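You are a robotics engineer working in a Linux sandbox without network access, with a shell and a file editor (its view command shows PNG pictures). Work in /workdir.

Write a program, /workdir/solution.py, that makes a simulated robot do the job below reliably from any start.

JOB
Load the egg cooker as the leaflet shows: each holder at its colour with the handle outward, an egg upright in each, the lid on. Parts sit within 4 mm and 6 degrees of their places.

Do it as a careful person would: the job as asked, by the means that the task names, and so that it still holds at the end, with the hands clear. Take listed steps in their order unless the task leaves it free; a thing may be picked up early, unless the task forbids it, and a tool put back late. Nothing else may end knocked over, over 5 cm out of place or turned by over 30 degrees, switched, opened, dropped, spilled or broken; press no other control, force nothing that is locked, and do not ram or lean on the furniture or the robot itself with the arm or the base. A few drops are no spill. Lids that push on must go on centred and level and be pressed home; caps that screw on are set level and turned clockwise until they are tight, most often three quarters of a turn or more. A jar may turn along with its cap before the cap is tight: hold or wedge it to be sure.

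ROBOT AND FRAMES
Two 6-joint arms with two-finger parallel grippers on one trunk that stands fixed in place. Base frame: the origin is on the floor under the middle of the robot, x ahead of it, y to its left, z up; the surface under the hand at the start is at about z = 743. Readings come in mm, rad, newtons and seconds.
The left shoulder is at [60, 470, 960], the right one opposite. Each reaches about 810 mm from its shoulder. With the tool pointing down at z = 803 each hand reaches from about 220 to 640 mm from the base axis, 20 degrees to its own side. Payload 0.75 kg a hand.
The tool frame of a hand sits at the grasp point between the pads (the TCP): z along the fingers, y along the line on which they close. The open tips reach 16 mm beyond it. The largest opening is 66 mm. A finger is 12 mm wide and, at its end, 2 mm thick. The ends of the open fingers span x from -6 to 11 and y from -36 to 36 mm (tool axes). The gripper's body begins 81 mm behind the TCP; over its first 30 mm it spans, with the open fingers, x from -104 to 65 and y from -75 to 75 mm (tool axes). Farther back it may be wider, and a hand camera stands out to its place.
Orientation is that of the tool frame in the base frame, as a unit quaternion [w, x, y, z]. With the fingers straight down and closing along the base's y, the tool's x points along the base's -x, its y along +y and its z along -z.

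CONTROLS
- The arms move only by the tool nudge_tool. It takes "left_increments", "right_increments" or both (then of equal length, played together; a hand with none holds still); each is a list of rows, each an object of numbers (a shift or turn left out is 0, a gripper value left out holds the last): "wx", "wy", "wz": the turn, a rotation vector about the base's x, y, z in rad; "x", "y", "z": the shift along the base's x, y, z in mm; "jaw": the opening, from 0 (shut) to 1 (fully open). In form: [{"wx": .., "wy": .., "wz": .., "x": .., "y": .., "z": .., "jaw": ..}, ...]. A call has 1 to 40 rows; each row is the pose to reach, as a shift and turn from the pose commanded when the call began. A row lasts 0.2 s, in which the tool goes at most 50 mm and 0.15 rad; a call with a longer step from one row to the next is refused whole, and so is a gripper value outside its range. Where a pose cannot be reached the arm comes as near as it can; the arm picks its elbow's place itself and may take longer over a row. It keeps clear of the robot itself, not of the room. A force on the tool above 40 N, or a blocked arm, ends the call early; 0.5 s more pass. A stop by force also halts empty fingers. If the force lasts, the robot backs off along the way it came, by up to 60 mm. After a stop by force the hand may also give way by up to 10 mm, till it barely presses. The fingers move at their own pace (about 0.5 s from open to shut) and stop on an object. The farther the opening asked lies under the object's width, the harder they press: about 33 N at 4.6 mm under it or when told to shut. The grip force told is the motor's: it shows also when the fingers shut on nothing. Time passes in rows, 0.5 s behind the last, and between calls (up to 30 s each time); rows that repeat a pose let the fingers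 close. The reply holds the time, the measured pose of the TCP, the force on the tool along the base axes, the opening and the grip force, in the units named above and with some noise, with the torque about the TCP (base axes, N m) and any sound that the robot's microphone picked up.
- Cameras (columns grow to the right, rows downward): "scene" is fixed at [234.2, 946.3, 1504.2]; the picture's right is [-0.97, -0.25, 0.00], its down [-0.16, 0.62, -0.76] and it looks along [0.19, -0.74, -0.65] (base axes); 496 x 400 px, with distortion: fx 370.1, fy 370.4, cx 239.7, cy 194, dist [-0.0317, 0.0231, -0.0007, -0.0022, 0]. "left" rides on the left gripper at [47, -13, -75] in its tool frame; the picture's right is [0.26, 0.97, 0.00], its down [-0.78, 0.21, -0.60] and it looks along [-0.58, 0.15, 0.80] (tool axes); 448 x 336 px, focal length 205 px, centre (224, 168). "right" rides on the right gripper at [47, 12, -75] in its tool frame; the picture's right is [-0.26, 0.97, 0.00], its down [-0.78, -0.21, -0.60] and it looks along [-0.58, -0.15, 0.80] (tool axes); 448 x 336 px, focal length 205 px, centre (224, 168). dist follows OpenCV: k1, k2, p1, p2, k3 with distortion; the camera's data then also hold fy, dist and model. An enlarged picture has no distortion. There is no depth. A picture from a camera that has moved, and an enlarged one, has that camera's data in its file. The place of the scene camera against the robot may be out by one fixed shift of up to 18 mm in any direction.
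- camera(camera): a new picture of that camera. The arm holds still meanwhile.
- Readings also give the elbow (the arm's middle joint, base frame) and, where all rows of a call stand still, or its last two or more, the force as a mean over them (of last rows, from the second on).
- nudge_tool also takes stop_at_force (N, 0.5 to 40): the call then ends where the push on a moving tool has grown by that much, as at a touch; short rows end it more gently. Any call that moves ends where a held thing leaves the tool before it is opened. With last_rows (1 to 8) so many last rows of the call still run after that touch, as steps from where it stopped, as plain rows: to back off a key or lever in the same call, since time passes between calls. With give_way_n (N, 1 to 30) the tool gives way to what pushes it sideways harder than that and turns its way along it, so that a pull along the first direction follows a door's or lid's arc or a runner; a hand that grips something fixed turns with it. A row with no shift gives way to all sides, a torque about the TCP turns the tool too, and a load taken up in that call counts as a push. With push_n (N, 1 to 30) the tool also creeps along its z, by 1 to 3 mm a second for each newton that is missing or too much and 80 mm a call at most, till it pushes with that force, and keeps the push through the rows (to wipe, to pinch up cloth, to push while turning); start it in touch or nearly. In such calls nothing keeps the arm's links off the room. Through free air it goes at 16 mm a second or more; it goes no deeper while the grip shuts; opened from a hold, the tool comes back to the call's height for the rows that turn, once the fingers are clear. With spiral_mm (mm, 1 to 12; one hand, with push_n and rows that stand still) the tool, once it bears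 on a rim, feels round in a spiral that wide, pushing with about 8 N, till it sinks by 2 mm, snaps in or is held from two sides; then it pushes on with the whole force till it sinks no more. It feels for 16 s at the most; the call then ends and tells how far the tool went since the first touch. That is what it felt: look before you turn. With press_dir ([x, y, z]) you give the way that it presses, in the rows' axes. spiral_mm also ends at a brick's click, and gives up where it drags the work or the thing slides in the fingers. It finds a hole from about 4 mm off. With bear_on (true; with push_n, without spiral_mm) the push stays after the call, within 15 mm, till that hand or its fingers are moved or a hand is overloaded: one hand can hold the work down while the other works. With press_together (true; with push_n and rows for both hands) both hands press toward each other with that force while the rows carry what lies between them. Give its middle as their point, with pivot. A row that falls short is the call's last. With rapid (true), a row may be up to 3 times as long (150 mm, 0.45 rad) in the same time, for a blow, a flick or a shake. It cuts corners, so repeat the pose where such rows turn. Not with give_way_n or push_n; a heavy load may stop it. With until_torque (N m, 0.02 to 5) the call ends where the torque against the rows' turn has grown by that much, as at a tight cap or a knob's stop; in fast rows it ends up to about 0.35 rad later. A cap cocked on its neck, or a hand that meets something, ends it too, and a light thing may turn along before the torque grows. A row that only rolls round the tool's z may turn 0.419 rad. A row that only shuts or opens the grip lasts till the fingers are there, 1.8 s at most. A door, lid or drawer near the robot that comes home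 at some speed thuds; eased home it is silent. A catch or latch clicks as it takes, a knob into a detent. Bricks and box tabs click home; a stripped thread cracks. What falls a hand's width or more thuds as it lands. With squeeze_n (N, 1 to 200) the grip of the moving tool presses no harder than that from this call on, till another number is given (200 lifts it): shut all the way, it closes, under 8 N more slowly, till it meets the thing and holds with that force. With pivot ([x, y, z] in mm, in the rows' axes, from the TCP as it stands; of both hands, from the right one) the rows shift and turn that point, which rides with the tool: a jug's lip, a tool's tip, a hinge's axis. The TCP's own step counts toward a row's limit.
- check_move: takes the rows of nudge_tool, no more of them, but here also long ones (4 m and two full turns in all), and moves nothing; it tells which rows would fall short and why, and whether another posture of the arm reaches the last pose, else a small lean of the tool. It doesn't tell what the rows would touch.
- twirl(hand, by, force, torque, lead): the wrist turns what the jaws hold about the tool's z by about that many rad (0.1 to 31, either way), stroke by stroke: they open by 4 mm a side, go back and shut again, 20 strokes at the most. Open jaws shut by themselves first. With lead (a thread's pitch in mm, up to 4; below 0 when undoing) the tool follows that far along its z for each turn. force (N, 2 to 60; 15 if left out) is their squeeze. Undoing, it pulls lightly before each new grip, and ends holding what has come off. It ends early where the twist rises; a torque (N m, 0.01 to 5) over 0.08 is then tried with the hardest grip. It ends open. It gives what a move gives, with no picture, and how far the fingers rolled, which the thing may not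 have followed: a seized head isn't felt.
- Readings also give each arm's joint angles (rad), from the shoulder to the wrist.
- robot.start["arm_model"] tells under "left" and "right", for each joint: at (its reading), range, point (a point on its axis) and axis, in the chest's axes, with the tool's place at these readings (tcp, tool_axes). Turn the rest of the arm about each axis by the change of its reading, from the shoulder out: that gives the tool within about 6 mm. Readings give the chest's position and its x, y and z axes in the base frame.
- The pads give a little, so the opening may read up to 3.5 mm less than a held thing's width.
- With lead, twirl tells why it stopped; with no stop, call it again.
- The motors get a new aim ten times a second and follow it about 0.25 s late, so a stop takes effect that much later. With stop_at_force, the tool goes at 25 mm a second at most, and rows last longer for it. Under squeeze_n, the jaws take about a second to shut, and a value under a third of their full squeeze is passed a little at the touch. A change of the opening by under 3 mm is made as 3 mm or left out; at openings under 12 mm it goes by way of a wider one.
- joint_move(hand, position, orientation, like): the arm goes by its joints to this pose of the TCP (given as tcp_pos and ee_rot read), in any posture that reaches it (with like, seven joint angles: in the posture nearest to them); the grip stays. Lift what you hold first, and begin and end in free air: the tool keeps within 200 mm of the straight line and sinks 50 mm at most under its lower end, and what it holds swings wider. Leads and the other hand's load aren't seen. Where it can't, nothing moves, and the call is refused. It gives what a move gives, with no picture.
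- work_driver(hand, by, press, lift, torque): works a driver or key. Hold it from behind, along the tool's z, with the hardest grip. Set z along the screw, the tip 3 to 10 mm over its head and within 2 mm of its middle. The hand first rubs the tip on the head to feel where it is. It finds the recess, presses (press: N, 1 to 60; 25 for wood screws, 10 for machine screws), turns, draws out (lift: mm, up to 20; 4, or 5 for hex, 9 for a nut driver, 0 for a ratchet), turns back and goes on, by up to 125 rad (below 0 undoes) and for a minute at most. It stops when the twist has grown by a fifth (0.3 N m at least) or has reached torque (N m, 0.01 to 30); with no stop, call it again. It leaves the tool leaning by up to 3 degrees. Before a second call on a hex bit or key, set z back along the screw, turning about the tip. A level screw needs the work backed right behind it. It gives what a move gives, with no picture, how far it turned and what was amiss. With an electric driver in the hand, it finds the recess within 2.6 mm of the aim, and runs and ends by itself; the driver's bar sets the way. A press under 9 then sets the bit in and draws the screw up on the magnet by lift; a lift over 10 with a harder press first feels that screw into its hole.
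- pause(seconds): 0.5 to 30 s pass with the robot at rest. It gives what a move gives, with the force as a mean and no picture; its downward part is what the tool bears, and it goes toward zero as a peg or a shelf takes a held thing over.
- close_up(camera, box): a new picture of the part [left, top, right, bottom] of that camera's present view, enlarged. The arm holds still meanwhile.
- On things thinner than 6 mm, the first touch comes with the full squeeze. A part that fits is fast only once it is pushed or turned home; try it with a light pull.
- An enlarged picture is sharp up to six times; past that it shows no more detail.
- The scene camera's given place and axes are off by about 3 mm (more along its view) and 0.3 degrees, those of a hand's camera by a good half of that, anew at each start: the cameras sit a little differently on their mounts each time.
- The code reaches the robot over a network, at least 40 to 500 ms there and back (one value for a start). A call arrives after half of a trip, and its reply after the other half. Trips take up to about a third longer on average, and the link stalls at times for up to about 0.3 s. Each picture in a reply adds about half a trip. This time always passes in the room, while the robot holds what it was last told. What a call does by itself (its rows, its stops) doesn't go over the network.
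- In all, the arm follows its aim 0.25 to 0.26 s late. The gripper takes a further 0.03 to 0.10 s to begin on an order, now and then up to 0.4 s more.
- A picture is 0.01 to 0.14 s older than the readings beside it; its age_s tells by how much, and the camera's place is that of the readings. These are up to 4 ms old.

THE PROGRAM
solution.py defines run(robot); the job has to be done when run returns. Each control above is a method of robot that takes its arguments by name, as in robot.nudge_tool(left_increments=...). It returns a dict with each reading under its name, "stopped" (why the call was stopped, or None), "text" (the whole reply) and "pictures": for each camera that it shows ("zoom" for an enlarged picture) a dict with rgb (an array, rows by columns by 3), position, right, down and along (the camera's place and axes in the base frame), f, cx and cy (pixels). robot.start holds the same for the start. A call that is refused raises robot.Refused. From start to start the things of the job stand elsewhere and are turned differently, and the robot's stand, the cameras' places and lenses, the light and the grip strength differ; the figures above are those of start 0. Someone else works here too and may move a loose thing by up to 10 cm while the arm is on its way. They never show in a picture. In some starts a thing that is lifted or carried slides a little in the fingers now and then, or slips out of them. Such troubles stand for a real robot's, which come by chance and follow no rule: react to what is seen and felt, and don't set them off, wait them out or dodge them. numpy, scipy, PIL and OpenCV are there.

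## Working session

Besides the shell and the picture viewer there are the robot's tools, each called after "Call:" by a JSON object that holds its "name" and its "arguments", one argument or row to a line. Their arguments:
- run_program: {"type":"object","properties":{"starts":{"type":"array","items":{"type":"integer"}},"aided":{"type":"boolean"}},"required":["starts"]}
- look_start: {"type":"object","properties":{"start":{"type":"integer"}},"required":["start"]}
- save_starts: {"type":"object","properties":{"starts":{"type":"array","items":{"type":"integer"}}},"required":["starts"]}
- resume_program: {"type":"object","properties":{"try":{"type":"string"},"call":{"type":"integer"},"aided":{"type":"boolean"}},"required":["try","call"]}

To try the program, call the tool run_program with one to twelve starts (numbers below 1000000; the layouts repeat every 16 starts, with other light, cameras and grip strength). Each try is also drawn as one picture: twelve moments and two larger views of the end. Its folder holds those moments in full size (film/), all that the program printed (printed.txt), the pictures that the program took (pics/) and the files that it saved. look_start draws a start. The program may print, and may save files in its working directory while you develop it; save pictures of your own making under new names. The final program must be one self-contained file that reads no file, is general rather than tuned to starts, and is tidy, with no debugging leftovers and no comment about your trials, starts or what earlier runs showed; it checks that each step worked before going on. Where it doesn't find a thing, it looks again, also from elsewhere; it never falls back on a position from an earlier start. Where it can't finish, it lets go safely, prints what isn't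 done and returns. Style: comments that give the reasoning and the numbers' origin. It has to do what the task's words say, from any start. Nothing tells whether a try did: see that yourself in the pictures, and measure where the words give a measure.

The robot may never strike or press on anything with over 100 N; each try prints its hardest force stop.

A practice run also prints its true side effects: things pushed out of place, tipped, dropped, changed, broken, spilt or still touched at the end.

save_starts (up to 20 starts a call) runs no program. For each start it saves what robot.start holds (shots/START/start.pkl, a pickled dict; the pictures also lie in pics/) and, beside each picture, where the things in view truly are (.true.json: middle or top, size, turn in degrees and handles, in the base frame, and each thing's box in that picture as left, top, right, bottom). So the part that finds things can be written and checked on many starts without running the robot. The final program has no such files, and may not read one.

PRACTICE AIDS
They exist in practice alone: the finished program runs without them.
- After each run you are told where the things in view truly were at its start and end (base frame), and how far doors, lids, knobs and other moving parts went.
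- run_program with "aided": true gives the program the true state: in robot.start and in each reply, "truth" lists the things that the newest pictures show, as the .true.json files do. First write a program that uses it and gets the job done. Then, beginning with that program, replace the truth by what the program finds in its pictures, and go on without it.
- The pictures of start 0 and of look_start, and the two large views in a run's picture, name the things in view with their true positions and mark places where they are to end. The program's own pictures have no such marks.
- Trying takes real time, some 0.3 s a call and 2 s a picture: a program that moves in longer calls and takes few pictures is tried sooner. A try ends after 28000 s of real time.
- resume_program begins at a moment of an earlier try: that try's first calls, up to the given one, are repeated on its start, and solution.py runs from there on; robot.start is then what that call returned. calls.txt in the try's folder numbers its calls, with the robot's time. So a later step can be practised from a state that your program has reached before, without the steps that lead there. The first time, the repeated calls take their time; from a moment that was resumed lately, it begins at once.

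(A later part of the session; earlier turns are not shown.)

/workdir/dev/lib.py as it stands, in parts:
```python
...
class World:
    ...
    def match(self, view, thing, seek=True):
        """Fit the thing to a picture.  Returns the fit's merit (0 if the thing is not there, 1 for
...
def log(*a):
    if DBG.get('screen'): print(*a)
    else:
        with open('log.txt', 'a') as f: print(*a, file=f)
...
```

```bash
cd /workdir/runs; sed -n 625,700p 036_start15/log.txt | grep -v "fit#\|search\|absent" | cut -c1-190; echo; sed -n 690,706p 036_start18/log.txt | grep -v "fit#" | cut -c1-190; sed -n 778,791p 036_start40009/log.txt | grep -v "fit#" | cut -c1-150
```

```text
[1696] down 1.5 [ 0.2  0.1  1.5  0.   0.  -0. ] [0.1, 0.4, 1.0]
[1696] before release est [275.2 -44.9 775.6] tilt 0.0 truth [([272.0, -45.0, 773.0], 1, -84.0)]
[1702] left True [ 0.1  0.4  0.1 -0.3  0.1  0. ] est [275.1 -44.6 774.1] tilt 0.3 truth [([272.0, -44.0, 772.0], 1, -84.0)]
saved 19 t = 1702.4
[1702] plan egg take [0.1 0. ] leave [2.1 inf] -> left 3.5 goal lean/roll [-24.  -3.] w 41.51 tips [-1.7  0.2 32.6] 1
[1741] bend 137 at grasp [ 1.   0.2  0.5 -0.1 -0.1  0.2]
[1745] closed 40.7 [ 0.5  0.6  0.5 -0.2 -0.3  0.3] est [275.4 -44.7 774.1] tilt 0.3 truth [([274.0, -45.0, 773.0], 2, -84.0)]
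[1749] in hand True 40.7 [-0.  -0.9  0.6 -0.2  0.5  0.2] 
[1749] put costs 0.9404152691789956
      send left t=1754.0 rows=24 tcp=[482.8  71.  967.9] F=[-2.6, 1.6, 0.0] w=19.9 g=0.0 ['stopped in row 17 (left hand): the held thing left the tool; the commanded pose is now the measured
[1754] TROUBLE the left arm did not finish its move: stopped in row 17 (left hand): the held thing left the tool; the commanded pose is now the measured one
[1757] forget egg [485.5  70.8 921. ]
[1785] found egg [ 434.8 -475.7  776.8] 75
[1791] forget egg [ 436.8 -447.9  769.5]
[1798] found egg [ 446.6 -470.   776.6] 80
[1836] ends [59. 56.]
[1836] plan egg take [inf 0.1] leave [11.6  inf] -> right 16.4 [290. -15.] lean/roll [18.  0.] w 43.0 tips [-1.5  0.  19.7] 66
[1862] forget egg [ 459.9 -438.4  775.1]
[1862] TROUBLE the egg is no longer where it was
[1898] found egg [ 436.1 -475.6  776.5] 75
[1904] forget egg [ 440.6 -448.2  768.9]
[1904] found egg [ 604.2 -459.   776.9] 96
[1910] forget egg [ 585.2 -437.6  779.7]
[1910] found egg [ 452.7 -389.4  776.6] 76
[1954] ends [52. 52.]
[1954] plan egg take [inf 1.7] leave [1.5 inf] -> right 7.2 [290.  45.] lean/roll [-35.8  -6. ] w 43.0 tips [ 1.2 -0.2 23.9] 66
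[1976] forget egg [ 481.7 -392.3  770.8]
[1976] TROUBLE the egg is no longer where it was
[2018] found egg [ 451.9 -447.2  776.1] 75

[1999] before release est [305.7   0.6 778.2] tilt 0.3 truth [([306.0, 1.0, 775.0], 2, -89.0)]
[2006] left True [ 0.5  0.1  0.1  0.2 -0.4  0. ] est [305.5   0.1 775.3] tilt 0.4 truth [([305.0, 1.0, 775.0], 2, -89.0)]
saved 17 t = 2005.9
[2006] plan egg take [0.1 0.1] leave [ 2. inf] -> left 3.3 goal lean/roll [-24.   0.] w 41.4875 tips [-1.7  0.  32.6] 1
[2045] bend 148 at grasp [-0.7 -0.3 -0.2  0.2 -0.1 -0.5]
[2049] closed 40.8 [-0.1  0.4 -0.2  0.1  0.  -0.2] est [305.4   0.5 775.4] tilt 1.0 truth [([305.0, 1.0, 775.0], 4, -89.0)]
[2054] in hand True 40.8 [ 0.5  0.7 -0.6  0.8 -0.8 -0.1] 
[2054] put costs 0.37989147841632803
      send left t=2060.3 rows=22 tcp=[561.1 170.4 973.8] F=[-2.0, 1.7, -0.5] w=8.2 g=0.0 ['heard: thud', 'stopped in row 20 (left hand): the held thing left the tool; the commanded pose is n
[2060] TROUBLE the left arm did not finish its move: stopped in row 20 (left hand): the held thing left the tool; the commanded pose is now the measured one
[2063] forget egg [563.  174.3 926.8]
[2073] search [ 590.  -320.   766.6] ['egg']
[3300] review the egg for the red mark 0.3 [ 0.2  0.3  1.2 -0.2  0.6  0. ]
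[3300] plan lid take [ 0. inf] leave [0.1 inf] -> left 0.2 goal lean/roll [12.  0.] w 22.0 tips [-0.4 -0.7 20.1] 1
[3330] bend 153 at grasp [-0.4  0.4  0.9 -0.1  0.1  0. ]
[3334] closed 20.9 [-0.4  0.7  0.9 -0.2  0.   0.1] 
[3338] in hand True 20.9 [-0.5 -1.   0.8  0.4 -0.   0. ] 
[3338] put costs 0.028177799463641667
      send left t=3349.5 rows=23 tcp=[527.6 434.5 962.6] F=[1.7, -1.0, 0.5] w=0.0 g=17.7 ['stopped in row 18 (left hand): the held thing left the tool
[3350] TROUBLE the left arm did not finish its move: stopped in row 18 (left hand): the held thing left the tool; the commanded pose is now the measur
[3353] forget lid [533.3 432.3 928.2]
```

```bash
cd /workdir/dev; cat > slides.py <<'E'
import glob,re,numpy as np,sys
from collections import Counter
N=Counter();D=Counter()
for f in sorted(sum((glob.glob(f'/workdir/runs/{r}_*/log.txt') for r in sys.argv[1:]),[])):
    out=[];kind='?';prev=None
    for l in open(f):
        m=re.match(r'\[(\d+)\] plan (.*?) take.*tips \[(.*?)\]',l)
        if m:
            kind=m[2].split()[-1];z=float(m[3].split()[2]);prev=None
            if kind=='egg': kind+='H' if z>27 else 'L'
            N[kind]+=1
        if '] rake ' in l: kind='rake';prev=None
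        m=re.match(r'\[(\d+)\] in hand True ([\d.]+) \[(.*?)\]',l)
        if m:
            v=np.array(m[3].split(),float)
            if prev is None: prev=v*0
            d=v-prev;prev=v
            if abs(d[2])>2.2 or np.abs(d[3:5]).max()>2.5: out.append(f"{m[1]}:{kind} z{d[2]:.0f} r{np.abs(d[3:5]).max():.0f}")
        if 'TROUBLE' in l and 'held thing left' in l: out.append(l.split()[0]+kind+' OUT');D[kind]+=1
    if out: print(f.split('/')[-2].replace('_start',' '),*out[:9],sep=' | ')
print(N,D)
E
python3 slides.py 029 033 034 036
```

```text
029 0 | 342:grid z-3 r0 | 831:holder z-3 r0 | 876:holder z3 r1 | 1358:eggH z2 r0 | 1851:lid z3 r1
029 10 | 565:holder z-5 r0 | 1071:holder z2 r3 | 1137:holder z-3 r0 | 1922:eggL z3 r1 | 2086:eggL z2 r1 | 2269:eggL z-12 r5 | 2415:lid z-3 r1
029 11 | 366:grid z-2 r0 | 413:grid z-6 r1 | 1206:eggH z-3 r1 | 1308:eggL z3 r1 | 1445:eggH z3 r1 | [1589]eggH OUT | [1804]eggL OUT | 1964:eggL z-4 r0 | 1970:eggL z-4 r0
029 14 | [1096]eggH OUT | 1275:eggL z-3 r0 | 1336:eggL z-3 r0 | [1539]eggH OUT | 1778:eggL z-3 r0 | 2231:eggL z-3 r1 | [2347]eggH OUT
029 15 | 1104:holder z-2 r3 | [1432]holder OUT | 1628:holder z-8 r1 | 1941:holder z3 r2 | 1976:holder z3 r0 | 2091:holder z-0 r4 | 2232:holder z2 r3 | 2331:holder z3 r3 | 2473:holder z6 r1
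029 3 | [1223]holder OUT | 1389:holder z-6 r2 | 2092:eggL z-5 r0 | 2171:eggH z2 r4 | 2768:eggL z3 r1 | 3474:eggH z12 r1 | 3478:eggH z0 r3 | 5717:eggL z-3 r2 | 6100:eggL z-5 r1
029 5 | 308:grid z-3 r0 | 311:grid z-5 r0 | 321:grid z4 r0 | 894:holder z-4 r1 | 898:holder z-5 r0 | 1621:eggL z4 r0 | 1695:eggL z-2 r0 | 1760:eggL z3 r1 | 2097:eggL z-1 r7
029 9 | 1583:eggH z-3 r0
033 11 | 791:holder z3 r4 | 1523:eggL z-3 r0
033 15 | 2112:holder z-3 r0 | 2752:eggL z3 r0 | 2899:eggL z4 r0 | 3053:lid z-3 r1
033 17 | 199:guard z-5 r0 | 688:holder z-5 r1 | 996:holder z-6 r0
033 18 | 372:grid z-2 r1 | [931]holder OUT
033 20 | 291:grid z2 r0 | 602:holder z-4 r2 | 761:holder z-4 r1 | 910:holder z2 r0 | 957:holder z-14 r1 | 1397:eggL z-9 r1 | [1402]eggL OUT | 1850:eggL z-2 r1 | 2190:holder z-5 r0
033 22 | 320:grid z-4 r1 | 887:holder z-3 r1 | 893:holder z4 r0 | 1139:eggL z-3 r0 | 1208:eggH z-3 r0 | 1349:eggL z-4 r2
033 24 | 462:holder z-4 r1 | 466:holder z3 r1 | 708:holder z-3 r1 | 820:holder z-5 r1 | 1599:eggL z-8 r1 | [1677]eggH OUT | 2000:lid z-5 r1
033 28 | 322:guard z-3 r0 | 594:holder z2 r0 | 885:holder z-2 r0 | 1002:holder z-5 r0 | 1068:holder z-4 r1 | 1073:holder z-3 r1 | 2145:eggL z-4 r2
033 29 | 1466:eggL z-4 r1 | 1682:eggL z-3 r1 | 1838:eggL z-6 r1 | 1992:eggL z-3 r0
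033 3 | 753:holder z-4 r1 | 1049:holder z-4 r1 | 1529:eggL z-4 r1 | 2270:lid z-3 r2 | 2275:lid z3 r1
034 15 | 554:guard z-3 r0 | 557:guard z3 r0
034 500007 | 212:guard z-1 r6 | 236:guard z-1 r6 | 250:guard z0 r12 | 252:guard z0 r7 | 263:guard z2 r13 | 270:guard z2 r8
034 7 | 353:grid z3 r1 | 356:grid z-4 r0 | 630:holder z7 r1 | 633:holder z-6 r1 | 860:holder z9 r1 | 864:holder z-7 r2 | 969:holder z9 r1 | 974:holder z-8 r1 | 1688:eggH z6 r3
036 15 | 642:holder z-4 r4 | 746:holder z3 r1 | 880:holder z2 r0 | 1277:holder z-6 r0 | [1754]eggH OUT
036 18 | 181:guard z-7 r0 | 674:grid z-2 r3 | 750:grid z0 r4 | [2060]eggH OUT | 2744:eggL z-11 r0 | [3005]eggL OUT
036 23 | 617:rake z-3 r4 | 655:holder z-4 r5
036 40000 | 347:guard z0 r5 | 349:guard z0 r3 | 362:guard z0 r6 | 372:guard z0 r4 | 393:guard z0 r4 | 406:guard z-3 r1 | 819:holder z-2 r0
036 40004 | 2142:eggL z-5 r0
036 40006 | 576:holder z-2 r0
036 40009 | 1407:holder z-3 r1 | 1461:holder z-2 r1 | 1466:holder z-11 r1 | 1558:holder z-4 r1 | 2524:eggL z-3 r3 | [3350]lid OUT | 3539:lid z-0 r7 | 3551:lid z-2 r13 | 3554:lid z1 r4
036 40010 | 2420:lid z3 r14 | 2425:lid z-2 r3 | 2434:lid z-2 r19
Counter({'holder': 315, 'eggL': 280, 'eggH': 144, 'grid': 57, 'guard': 35, 'lid': 25}) Counter({'eggH': 9, 'eggL': 3, 'holder': 3, 'lid': 2})
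```

```bash
cd /workdir/runs; sed -n 706,1100p 036_start18/log.txt | grep "found\|forget\|plan\|TROUBLE\|misfit\|no way\|closed" | cut -c1-150 | head -48; grep -B1 "found egg" 036_start15/log.txt | grep fit# | cut -c1-45 | tail -n 14 | tr '\n' ';'
```

```text
[2106] found egg [ 640.6 -287.9  777.7] 106
[2169] plan egg take [inf 0.1] leave [10.2  inf] -> right 15.4 [305.   0.] lean/roll [6. 0.] w 43.0 tips [-0.5  0.  19.5] 6
[2200] closed 41.8 [ 0.7 -0.9 -0.8  0.  -0.3 -0. ] est [ 584.4 -283.7  782.1] tilt 0.0 truth [([586.0, -283.0, 781.0], 0, -94.0)]
[2237] plan egg take [0.1 0.1] leave [10.2  inf] -> left 12.7 goal lean/roll [6. 6.] w 41.5775 tips [ 0.4 -0.4 33. ] 1
[2284] closed 40.8 [ 0.6 -0.2  0.3  0.1  0.3  0.3] est [304.6  -0.4 775.6] tilt 0.4 truth [([306.0, 0.0, 775.0], 3, -92.0)]
[2315] misfit the egg for the green mark 0.29 [-0.2  0.3  0.2 -0.7 -1.6 -0. ]
[2315] plan egg take [inf 4.2] leave [1.2 inf] -> right 10.5 [290.  60.] lean/roll [48.  0.] w 41.4875 tips [ 3.2  0.  31.6] 6
[2342] forget egg [ 675.8 -260.6  772.2]
[2342] TROUBLE the egg is no longer where it was
[2395] found egg [ 647.8 -362.7  777.9] 96
[2466] plan egg take [ inf 11.7] leave [4.5 inf] -> right 23.6 [290.  60.] lean/roll [48.  0.] w 40.55 tips [ 3.7  0.  32.8] 6
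[2486] forget egg [ 668.8 -384.4  762.8]
[2486] TROUBLE the egg is no longer where it was
[2533] found egg [ 653.8 -282.5  778.2] 92
[2638] no way [inf inf] [ 2. inf]
[2638] TROUBLE no hand can bring the egg to its place
[2656] forget egg [ 636.3 -301.2  772.2]
[2676] found egg [ 656.3 -282.4  778.6] 86
[2706] forget egg [ 636.3 -302.6  776.7]
[2706] plan egg take [inf  1.] leave [1.3 inf] -> right 6.0 [290.  60.] lean/roll [-48.   0.] w 43.0 tips [ 3.7  0.  21.2] 6
[2731] closed 41.5 [ 1.5 -0.4 -0.3  0.1  0.7 -0.1] est [ 777.2 -333.   775.7] tilt 0.1 truth [([778.0, -331.0, 775.0], 0, 101.0)]
[2766] plan egg take [0.  0.1] leave [1.3 inf] -> left 1.8 goal lean/roll [-0.  0.] w 43.0 tips [ 0.   0.  23.5] 1
[2803] closed 41.8 [ 0.3  0.9 -1.4 -0.1  0.1  0.3] est [289.   59.3 775.8] tilt 1.0 truth [([288.0, 59.0, 775.0], 1, -175.0)]
[3005] TROUBLE the left arm did not finish its move: stopped in row 2 (left hand): the held thing left the tool; the commanded pose is now the measure
[3076] found egg [ 482.9 -368.5  777.5] 74
[3083] forget egg [ 486.3 -341.1  769.5]
[3111] found egg [ 495.  -353.7  778.3] 89
[3145] plan egg take [inf 3.2] leave [3.7 inf] -> right 12.8 [290.  60.] lean/roll [-60.   0.] w 43.0 tips [ 4.3  0.  22. ] 6
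[3171] TROUBLE the right arm cannot reach that pose
[3300] plan black holder take [1.7 inf] leave [6.6 inf] -> left 8.3 goal lean/roll [-42.   0.] w 18.0 tips [ 0.  31.7 96. ] 1
[3320] closed 17.0 [-1.9  0.4 -2.3 -0.3  0.1 -0.2] 
[3332] misfit the holder for the black mark 0.16 [ 0.6  0.  -0.1 -0.   0.   0.5]
[3332] plan egg take [inf 1.2] leave [1.8 inf] -> right 7.4 [290.  60.] lean/roll [-48.   0.] w 43.0 tips [ 3.7  0.  21.2] 6
[3371] closed 41.3 [ 0.9 -0.6 -1.   0.1  0.6 -0.1] est [ 767.  -267.1  776.1] tilt 0.1 truth [([774.0, -265.0, 775.0], 1, -6.0)]
[3409] plan egg take [0.  0.1] leave [1.8 inf] -> left 3.0 goal lean/roll [-24.   0.] w 41.4875 tips [-1.7  0.  32.6] 1
[3447] closed 40.8 [ 1.2  0.1  0.4 -0.1  0.1  0. ] est [290.6  59.9 775.9] tilt 1.3 truth [([291.0, 60.0, 775.0], 3, 79.0)]
[3477] misfit the egg for the blue mark 0.16 [-0.2 -0.1  0.6  0.4  0.8 -0. ]
[3477] plan egg take [ 1. inf] leave [0.9 inf] -> left 2.9 goal lean/roll [-6.  0.] w 43.0 tips [ 0.2  0.  23.5] 1
[3506] closed 41.5 [ 0.5  0.4 -1.1 -0.1 -0.  -0. ] est [510.2 144.7 825.6] tilt 14.2 truth [([509.0, 145.0, 823.0], 18, -7.0)]
[3526] misfit the egg for the yellow mark 0.09 [-0.3 -0.2  0.1  0.5  0.2 -0. ]
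[3526] plan egg take [ inf 19.7] leave [2.3 inf] -> right 31.4 [290.  60.] lean/roll [-37. -36.] w 46.24 tips [-1.1  0.6 26.8] 6
[3586] closed 0.0 [ 2.3 -2.5 -3.5  0.6 -0.3  0.4] est [ 506.  -349.8  763.3] tilt 90.1 truth []
[3586] TROUBLE the fingers shut to 0.0 mm instead of on the egg
[3716] no way [inf inf] [2.8 inf]
[3716] TROUBLE no hand can bring the egg to its place
[3850] no way [inf inf] [3.1 inf]
[3850] TROUBLE no hand can bring the egg to its place
   fit#6 scene egg: q=0.73 hits=47 step=[-0.4;   fit#7 scene egg: q=0.75 hits=48 step=[ 0. ;   fit#8 scene egg: q=0.70 hits=45 step=[-0.4;   fit#9 scene egg: q=0.66 hits=42 step=[-0.6;   fit#10 scene egg: q=0.82 hits=40 step=[ 0.;   fit#22 right egg board: q=0.74 hits=90 ste;   fit#259 right egg: q=0.66 hits=42 step=[ 7;   fit#264 right egg: q=0.72 hits=46 step=[ 5;   fit#271 right egg: q=0.58 hits=37 step=[ 8;   fit#274 right egg: q=0.75 hits=48 step=[-2;   fit#277 right egg: q=0.68 hits=34 step=[ 8;   fit#284 right egg: q=0.70 hits=39 step=[ 9;   fit#289 right egg: q=0.69 hits=44 step=[-2;   fit#364 right egg: q=0.64 hits=41 step=[0.;
```

```bash
cd /workdir/runs; ls 036_start15/film | tail -n 4; python3 -c "
import cv2,glob,numpy as np
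ims=[]
for r in ('036_start15','036_start18'):
    fs=sorted(glob.glob(r+'/pics/*left.png'),key=lambda f:int(f.split('/')[-1].split('_')[0]))[-3:-1]
    ims.append(np.hstack([cv2.resize(cv2.imread(f)[:200,90:360],None,fx=2,fy=2,interpolation=cv2.INTER_CUBIC) for f in fs]))
cv2.imwrite('/tmp/m.png',np.vstack(ims))"
```

```text
08_2035s.png
09_2504s.png
10_3422s.png
11_3506s.png
```

View /tmp/m.png

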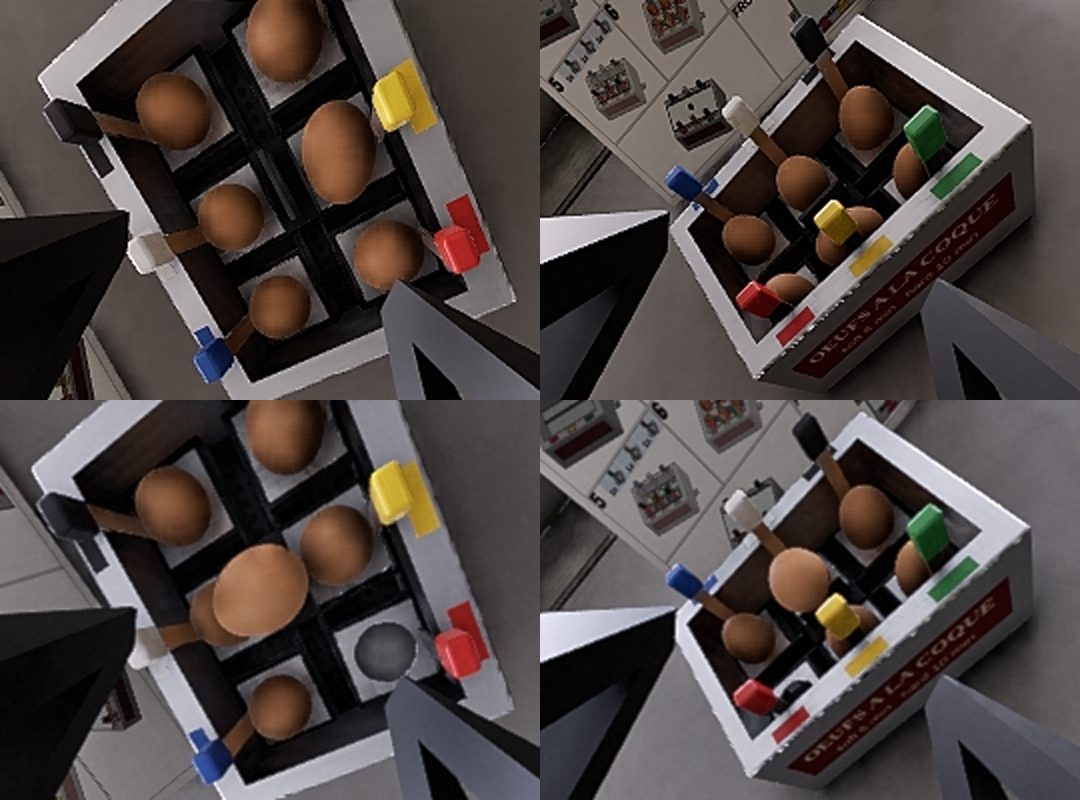

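```bash
cd /workdir/runs; grep -n "plan element" 036_start40000/log.txt | head -1; awk '/plan element/{c++} c==1' 036_start40000/log.txt | sed -n 7,24p | cut -c1-170; awk '/plan element/{c++} c==2' 036_start40000/log.txt | grep "plan el\|truth\|hover\|down\|misfit" | head -9| cut -c1-170; echo; awk '/plan lid/{c++} c==1' 036_start40010/log.txt | grep -v "fit#" | head -16 | cut -c1-170
```

```text
49:[294] plan element guard take [ 0. inf] leave [0.4 inf] -> left 0.6 goal lean/roll [18.  0.] w 4.0 tips [ 0.  0. 20.] 1
[304] bend 203 at grasp [-0.4 -0.2  0.1 -0.2  0.1  0.1]
[306] closed 3.6 [ 0.1 -0.5  0.1 -0.1  0.2 -0. ] 
   fit#28 left element guard: q=0.94 hits=87 step=[ 0.5 -0.1 -0.2] [-0.1 -0.2  0. ] s=0
[310] in hand True 3.6 [ 0.2 -0.  -0.1  0.1 -0.   0.1] 
[310] put costs 0.4455646268087864
   fit#29 left element guard: q=0.92 hits=86 step=[-0.  -0.1 -0.1] [-0.1  0.  -0. ] s=0
   fit#30 scene element guard: q=0.53 hits=48 step=[-0.4  1.1  0.6] [-0.3  0.   0. ] s=3
   fit#31 scene element guard: q=0.87 hits=86 step=[-3.8  4.6 -5.8] [-0.4  0.1 -0.2] s=3
[324] in hand True 3.6 [ 0.3 -0.  -0.1 -0.  -0.   0. ] est [587.4 154.5 889.6] tilt 0.9 truth [([581.0, 157.0, 896.0], 1, -87.0)]
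[324] put costs 0.3210105084884855
   fit#32 left element guard: q=0.93 hits=87 step=[-0.4  0.2  0.2] [0.2 1.1 0.2] s=3
   fit#33 scene element guard: q=0.52 hits=52 step=[ 0.5 -0.3  0.7] [0.1 0.6 0.1] s=5
   fit#34 scene element guard: q=0.76 hits=87 step=[-6.3  1.5 -1.3] [0.8 0.2 0.1] s=2
[329] in hand True 3.6 [-0.2  0.1 -0.1  0.2  1.2  0.1] est [580.1 156.8 866.9] tilt 1.6 truth [([576.0, 156.0, 869.0], 2, -87.0)]
[346] hover [ 2.3  0.6 78.2 -0.3 -0.1  0.4]
[347] down 60.0 [ 0.3 -1.4 59.7 -0.1  0.3 -0.2] [-0.7, 0.6, 1.5]
   fit#35 left element guard: q=0.85 hits=53 step=[-1.9  0.3 -0.3] [ 0.2  3.7 -0.1] s=15
   fit#36 left element guard: q=0.87 hits=55 step=[-2.2  0.2  0. ] [0.3 5.1 0.1] s=1
[590] plan element guard take [0.1 0.1] leave [0.4 inf] -> left 0.6 goal lean/roll [24.  0.] w 4.0 tips [ 0.  0. 20.] 1
[612] in hand True 3.6 [ 0.3 -0.1 -0.1 -0.2  0.  -0. ] est [584.2 151.6 894.6] tilt 1.0 truth [([583.0, 151.0, 894.0], 1, -87.0)]
[617] in hand True 3.6 [ 0.3 -0.1 -0.4 -0.2 -0.4 -0. ] est [581.6 149.2 870.1] tilt 0.3 truth [([581.0, 148.0, 870.0], 0, -87.0)]
[628] hover [-0.8 -0.2 76.6 -0.1  0.2 -0.1]
[630] down 60.0 [-2.   0.  57.7 -0.2  0.5  0.1] [0.4, -0.1, -0.9]
[634] down 6 [-0.1 -2.3  3.3 -0.5  0.5 -0.2] [1.5, -1.4, -0.5]
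[636] hover [-0.6  0.5  4.5 -0.1  0.1  0.1]
[637] down 0 [ 0.1 -0.8  0.8 -0.1  0.1 -0.2] [2.5, 0.2, 4.1]
[646] left True [-0.7  0.2  0.1 -0.   0.  -0. ] est [582.9 147.9 792.1] tilt 0.0 truth [([582.0, 147.0, 792.0], 0, -87.0)]

[2376] plan lid take [0.4 inf] leave [ 0.3 16.1] -> left 0.7 goal lean/roll [24.  0.] w 22.0 tips [-0.4 -1.6 20.3] 1
[2394] bend 63 at grasp [-0.5  0.3 -0.4  0.2  0.1 -0.1]
[2397] closed 20.6 [ 0.4  0.3 -0.6  0.2  0.4 -0. ] 
[2402] in hand True 20.6 [ 0.1  0.5 -1.6  0.4  0.2 -0.1] 
[2402] put costs 0.09789728245261596
[2407] in hand True 20.6 [ 0.1  0.5 -1.6  0.4  0.2 -0.1] est [547.1 108.1 924. ] tilt 1.6 truth [([548.0, 102.0, 920.0], 1, 77.0)]
[2407] put costs 0.0856874664607227
[2412] in hand True 20.6 [ 0.2  0.5 -1.7  0.5  0.2 -0.1] est [548.2 102.6 903.7] tilt 0.9 truth [([549.0, 97.0, 900.0], 2, 76.0)]
[2418] hover [ 0.2  0.2 52.6 -0.  -0.   0.1]
[2420] down 36 [ 0.6 -1.1 37.5  0.1  0.1 -0.4] [0.6, -0.9, 3.0]
[2420] in hand True 20.6 [ -0.9  -4.5   1.7 -13.5   3.2  -1.2] 
[2425] down 56 [ 3.3 -0.  53.5 -0.2 -0.7 -0.5] [-9.5, 6.8, -2.7]
[2425] in hand True 20.6 [ -0.5  -6.   -0.6 -16.4   2.1  -0.6] est [550.7 102.1 903.7] tilt 4.1 truth [([551.0, 97.0, 901.0], 3, 77.0)]
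[2425] TROUBLE the left arm cannot reach that pose
[2434] in hand True 20.6 [-0.9  0.9 -2.5  2.2  2.9 -1.2] est [527.7 116.3 882.2] tilt 23.6 truth [([528.0, 113.0, 879.0], 25, 77.0)]
[2434] put costs 0.21290528191383287
```

```bash
cd /workdir/runs; awk '/plan lid/{c++} c==1' 036_start40010/log.txt | head -22 | grep "fit#" | cut -c1-110; echo;  sed -n 1,54p 036_start40000/log.txt | grep -v "scene" | cut -c1-120 | grep -v "fit#.*\(egg\|holder\)"
```

```text
   fit#284 left lid: q=1.00 hits=137 step=[-0.7  2.  -0.4] [ 0.2  0.1 -0. ] s=8
   fit#285 left lid: q=0.96 hits=141 step=[ 0.4 -0.   1.7] [-0.1 -0.  -0. ] s=7
   fit#286 left lid: q=0.96 hits=129 step=[ 0.3 -0.1 -0.1] [ 0. -0.  0.] s=1
   fit#287 left lid: q=0.96 hits=96 step=[ 0.1  0.1 -0.9] [-0.1  0.2 -0. ] s=1
   fit#288 left lid: q=0.92 hits=92 step=[ 0.  -0.  -0.1] [0.1 0.  0. ] s=0
   fit#289 scene lid: q=0.74 hits=76 step=[0.5 1.  0.4] [-1.  -0.1 -0.1] s=13
   fit#290 scene lid: q=0.85 hits=89 step=[5.8 3.3 2.9] [-0.8 -1.3  1. ] s=4
   fit#291 left lid: q=0.96 hits=96 step=[ 0.  -0.  -0.1] [ 0.  0. -0.] s=0
   fit#292 scene lid: q=0.90 hits=94 step=[ 1.9  1.5 -1.4] [ 0.4 -0.1  0.1] s=20
   fit#293 scene lid: q=0.88 hits=93 step=[ 1.8  0.8 -2.4] [ 0.3 -0.5  0.4] s=1
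   fit#294 left lid: q=0.26 hits=26 step=[ 0.3  0.8 -0.4] [ 0.3 -0.1 -0. ] s=2
   fit#295 left lid: q=0.40 hits=40 step=[0.7 3.8 2.5] [ 6.3 -0.6  1.2] s=4

[19] found cooker [585.2 154.7 801.1] 0
[19] found leaflet [930.2 184.5 874.6] 0
[19] found holder grid [663.8 416.6 770.3] 0
[19] found lid [767.1 657.5 761. ] 0
[19] found egg [ 874.6 -204.1  773.6] 0
[19] found egg [ 608.6 -349.9  773.6] 0
[19] found egg [ 667.1 -318.3  773.6] 0
[19] found egg [ 799.5 -186.4  773.6] 0
[19] found yellow holder [437.9 104.6 801.7] 0
[19] found black holder [ 463.9 -138.1  801.6] 0
[19] found blue holder [ 564.6 -195.7  801.7] 0
[19] found green holder [ 652.  -146.9  801.7] 0
[19] found red holder [ 740.3 -106.7  801.6] 0
[164] cooker [583.7 150.  744.8] -86.78189141730977 [ 9.  9. 10.  7. 10. 10.] [3 4 5 0 1 2]
[164] search [590. -40. 765.] ['element guard', 'egg board', 'egg', 'holder']
[182] found white holder [689.6   6.2 801.9] 0
[200] search [ 550.  -200.   764.8] ['element guard', 'egg board', 'egg']
[213] found egg board [ 676.8 -345.1  754.7] 0
[229] search [ 670.  -360.   764.7] ['element guard', 'egg']
[246] absent egg 1.0 313
[246] absent egg 0.89 322
[246] found egg [ 634.3 -404.8  779.3] 0
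[246] found egg [ 847.5 -538.7  773.3] 0
[263] search [430.  120.  764.8] ['element guard']
   fit#22 left element guard: q=0.93 hits=144 step=[-0.   0.1  0.4] [-0.1  0.   0. ] s=0
[294] found element guard [376.7 336.5 762.2] 0
saved 0 t = 293.6
[294] plan element guard take [ 0. inf] leave [0.4 inf] -> left 0.6 goal lean/roll [18.  0.] w 4.0 tips [ 0.  0. 20.] 1
   fit#23 left element guard: q=0.79 hits=151 step=[ 0.2 -0.2  0.9] [-0.1  0.  -0.1] s=1
   fit#24 left element guard: q=0.98 hits=199 step=[-9.5 -0.2  1. ] [-0.1  0.1 -0.1] s=4
   fit#25 left element guard: q=0.81 hits=115 step=[ 0.5 -0.1  0.9] [-0.1  0.  -0. ] s=3
   fit#26 left element guard: q=0.93 hits=135 step=[-9.2 -0.2  0.9] [-0.1  0.  -0. ] s=4
   fit#27 left element guard: q=0.91 hits=104 step=[-0.   0.2 -0. ] [ 0.  -0.  -0.1] s=1
```

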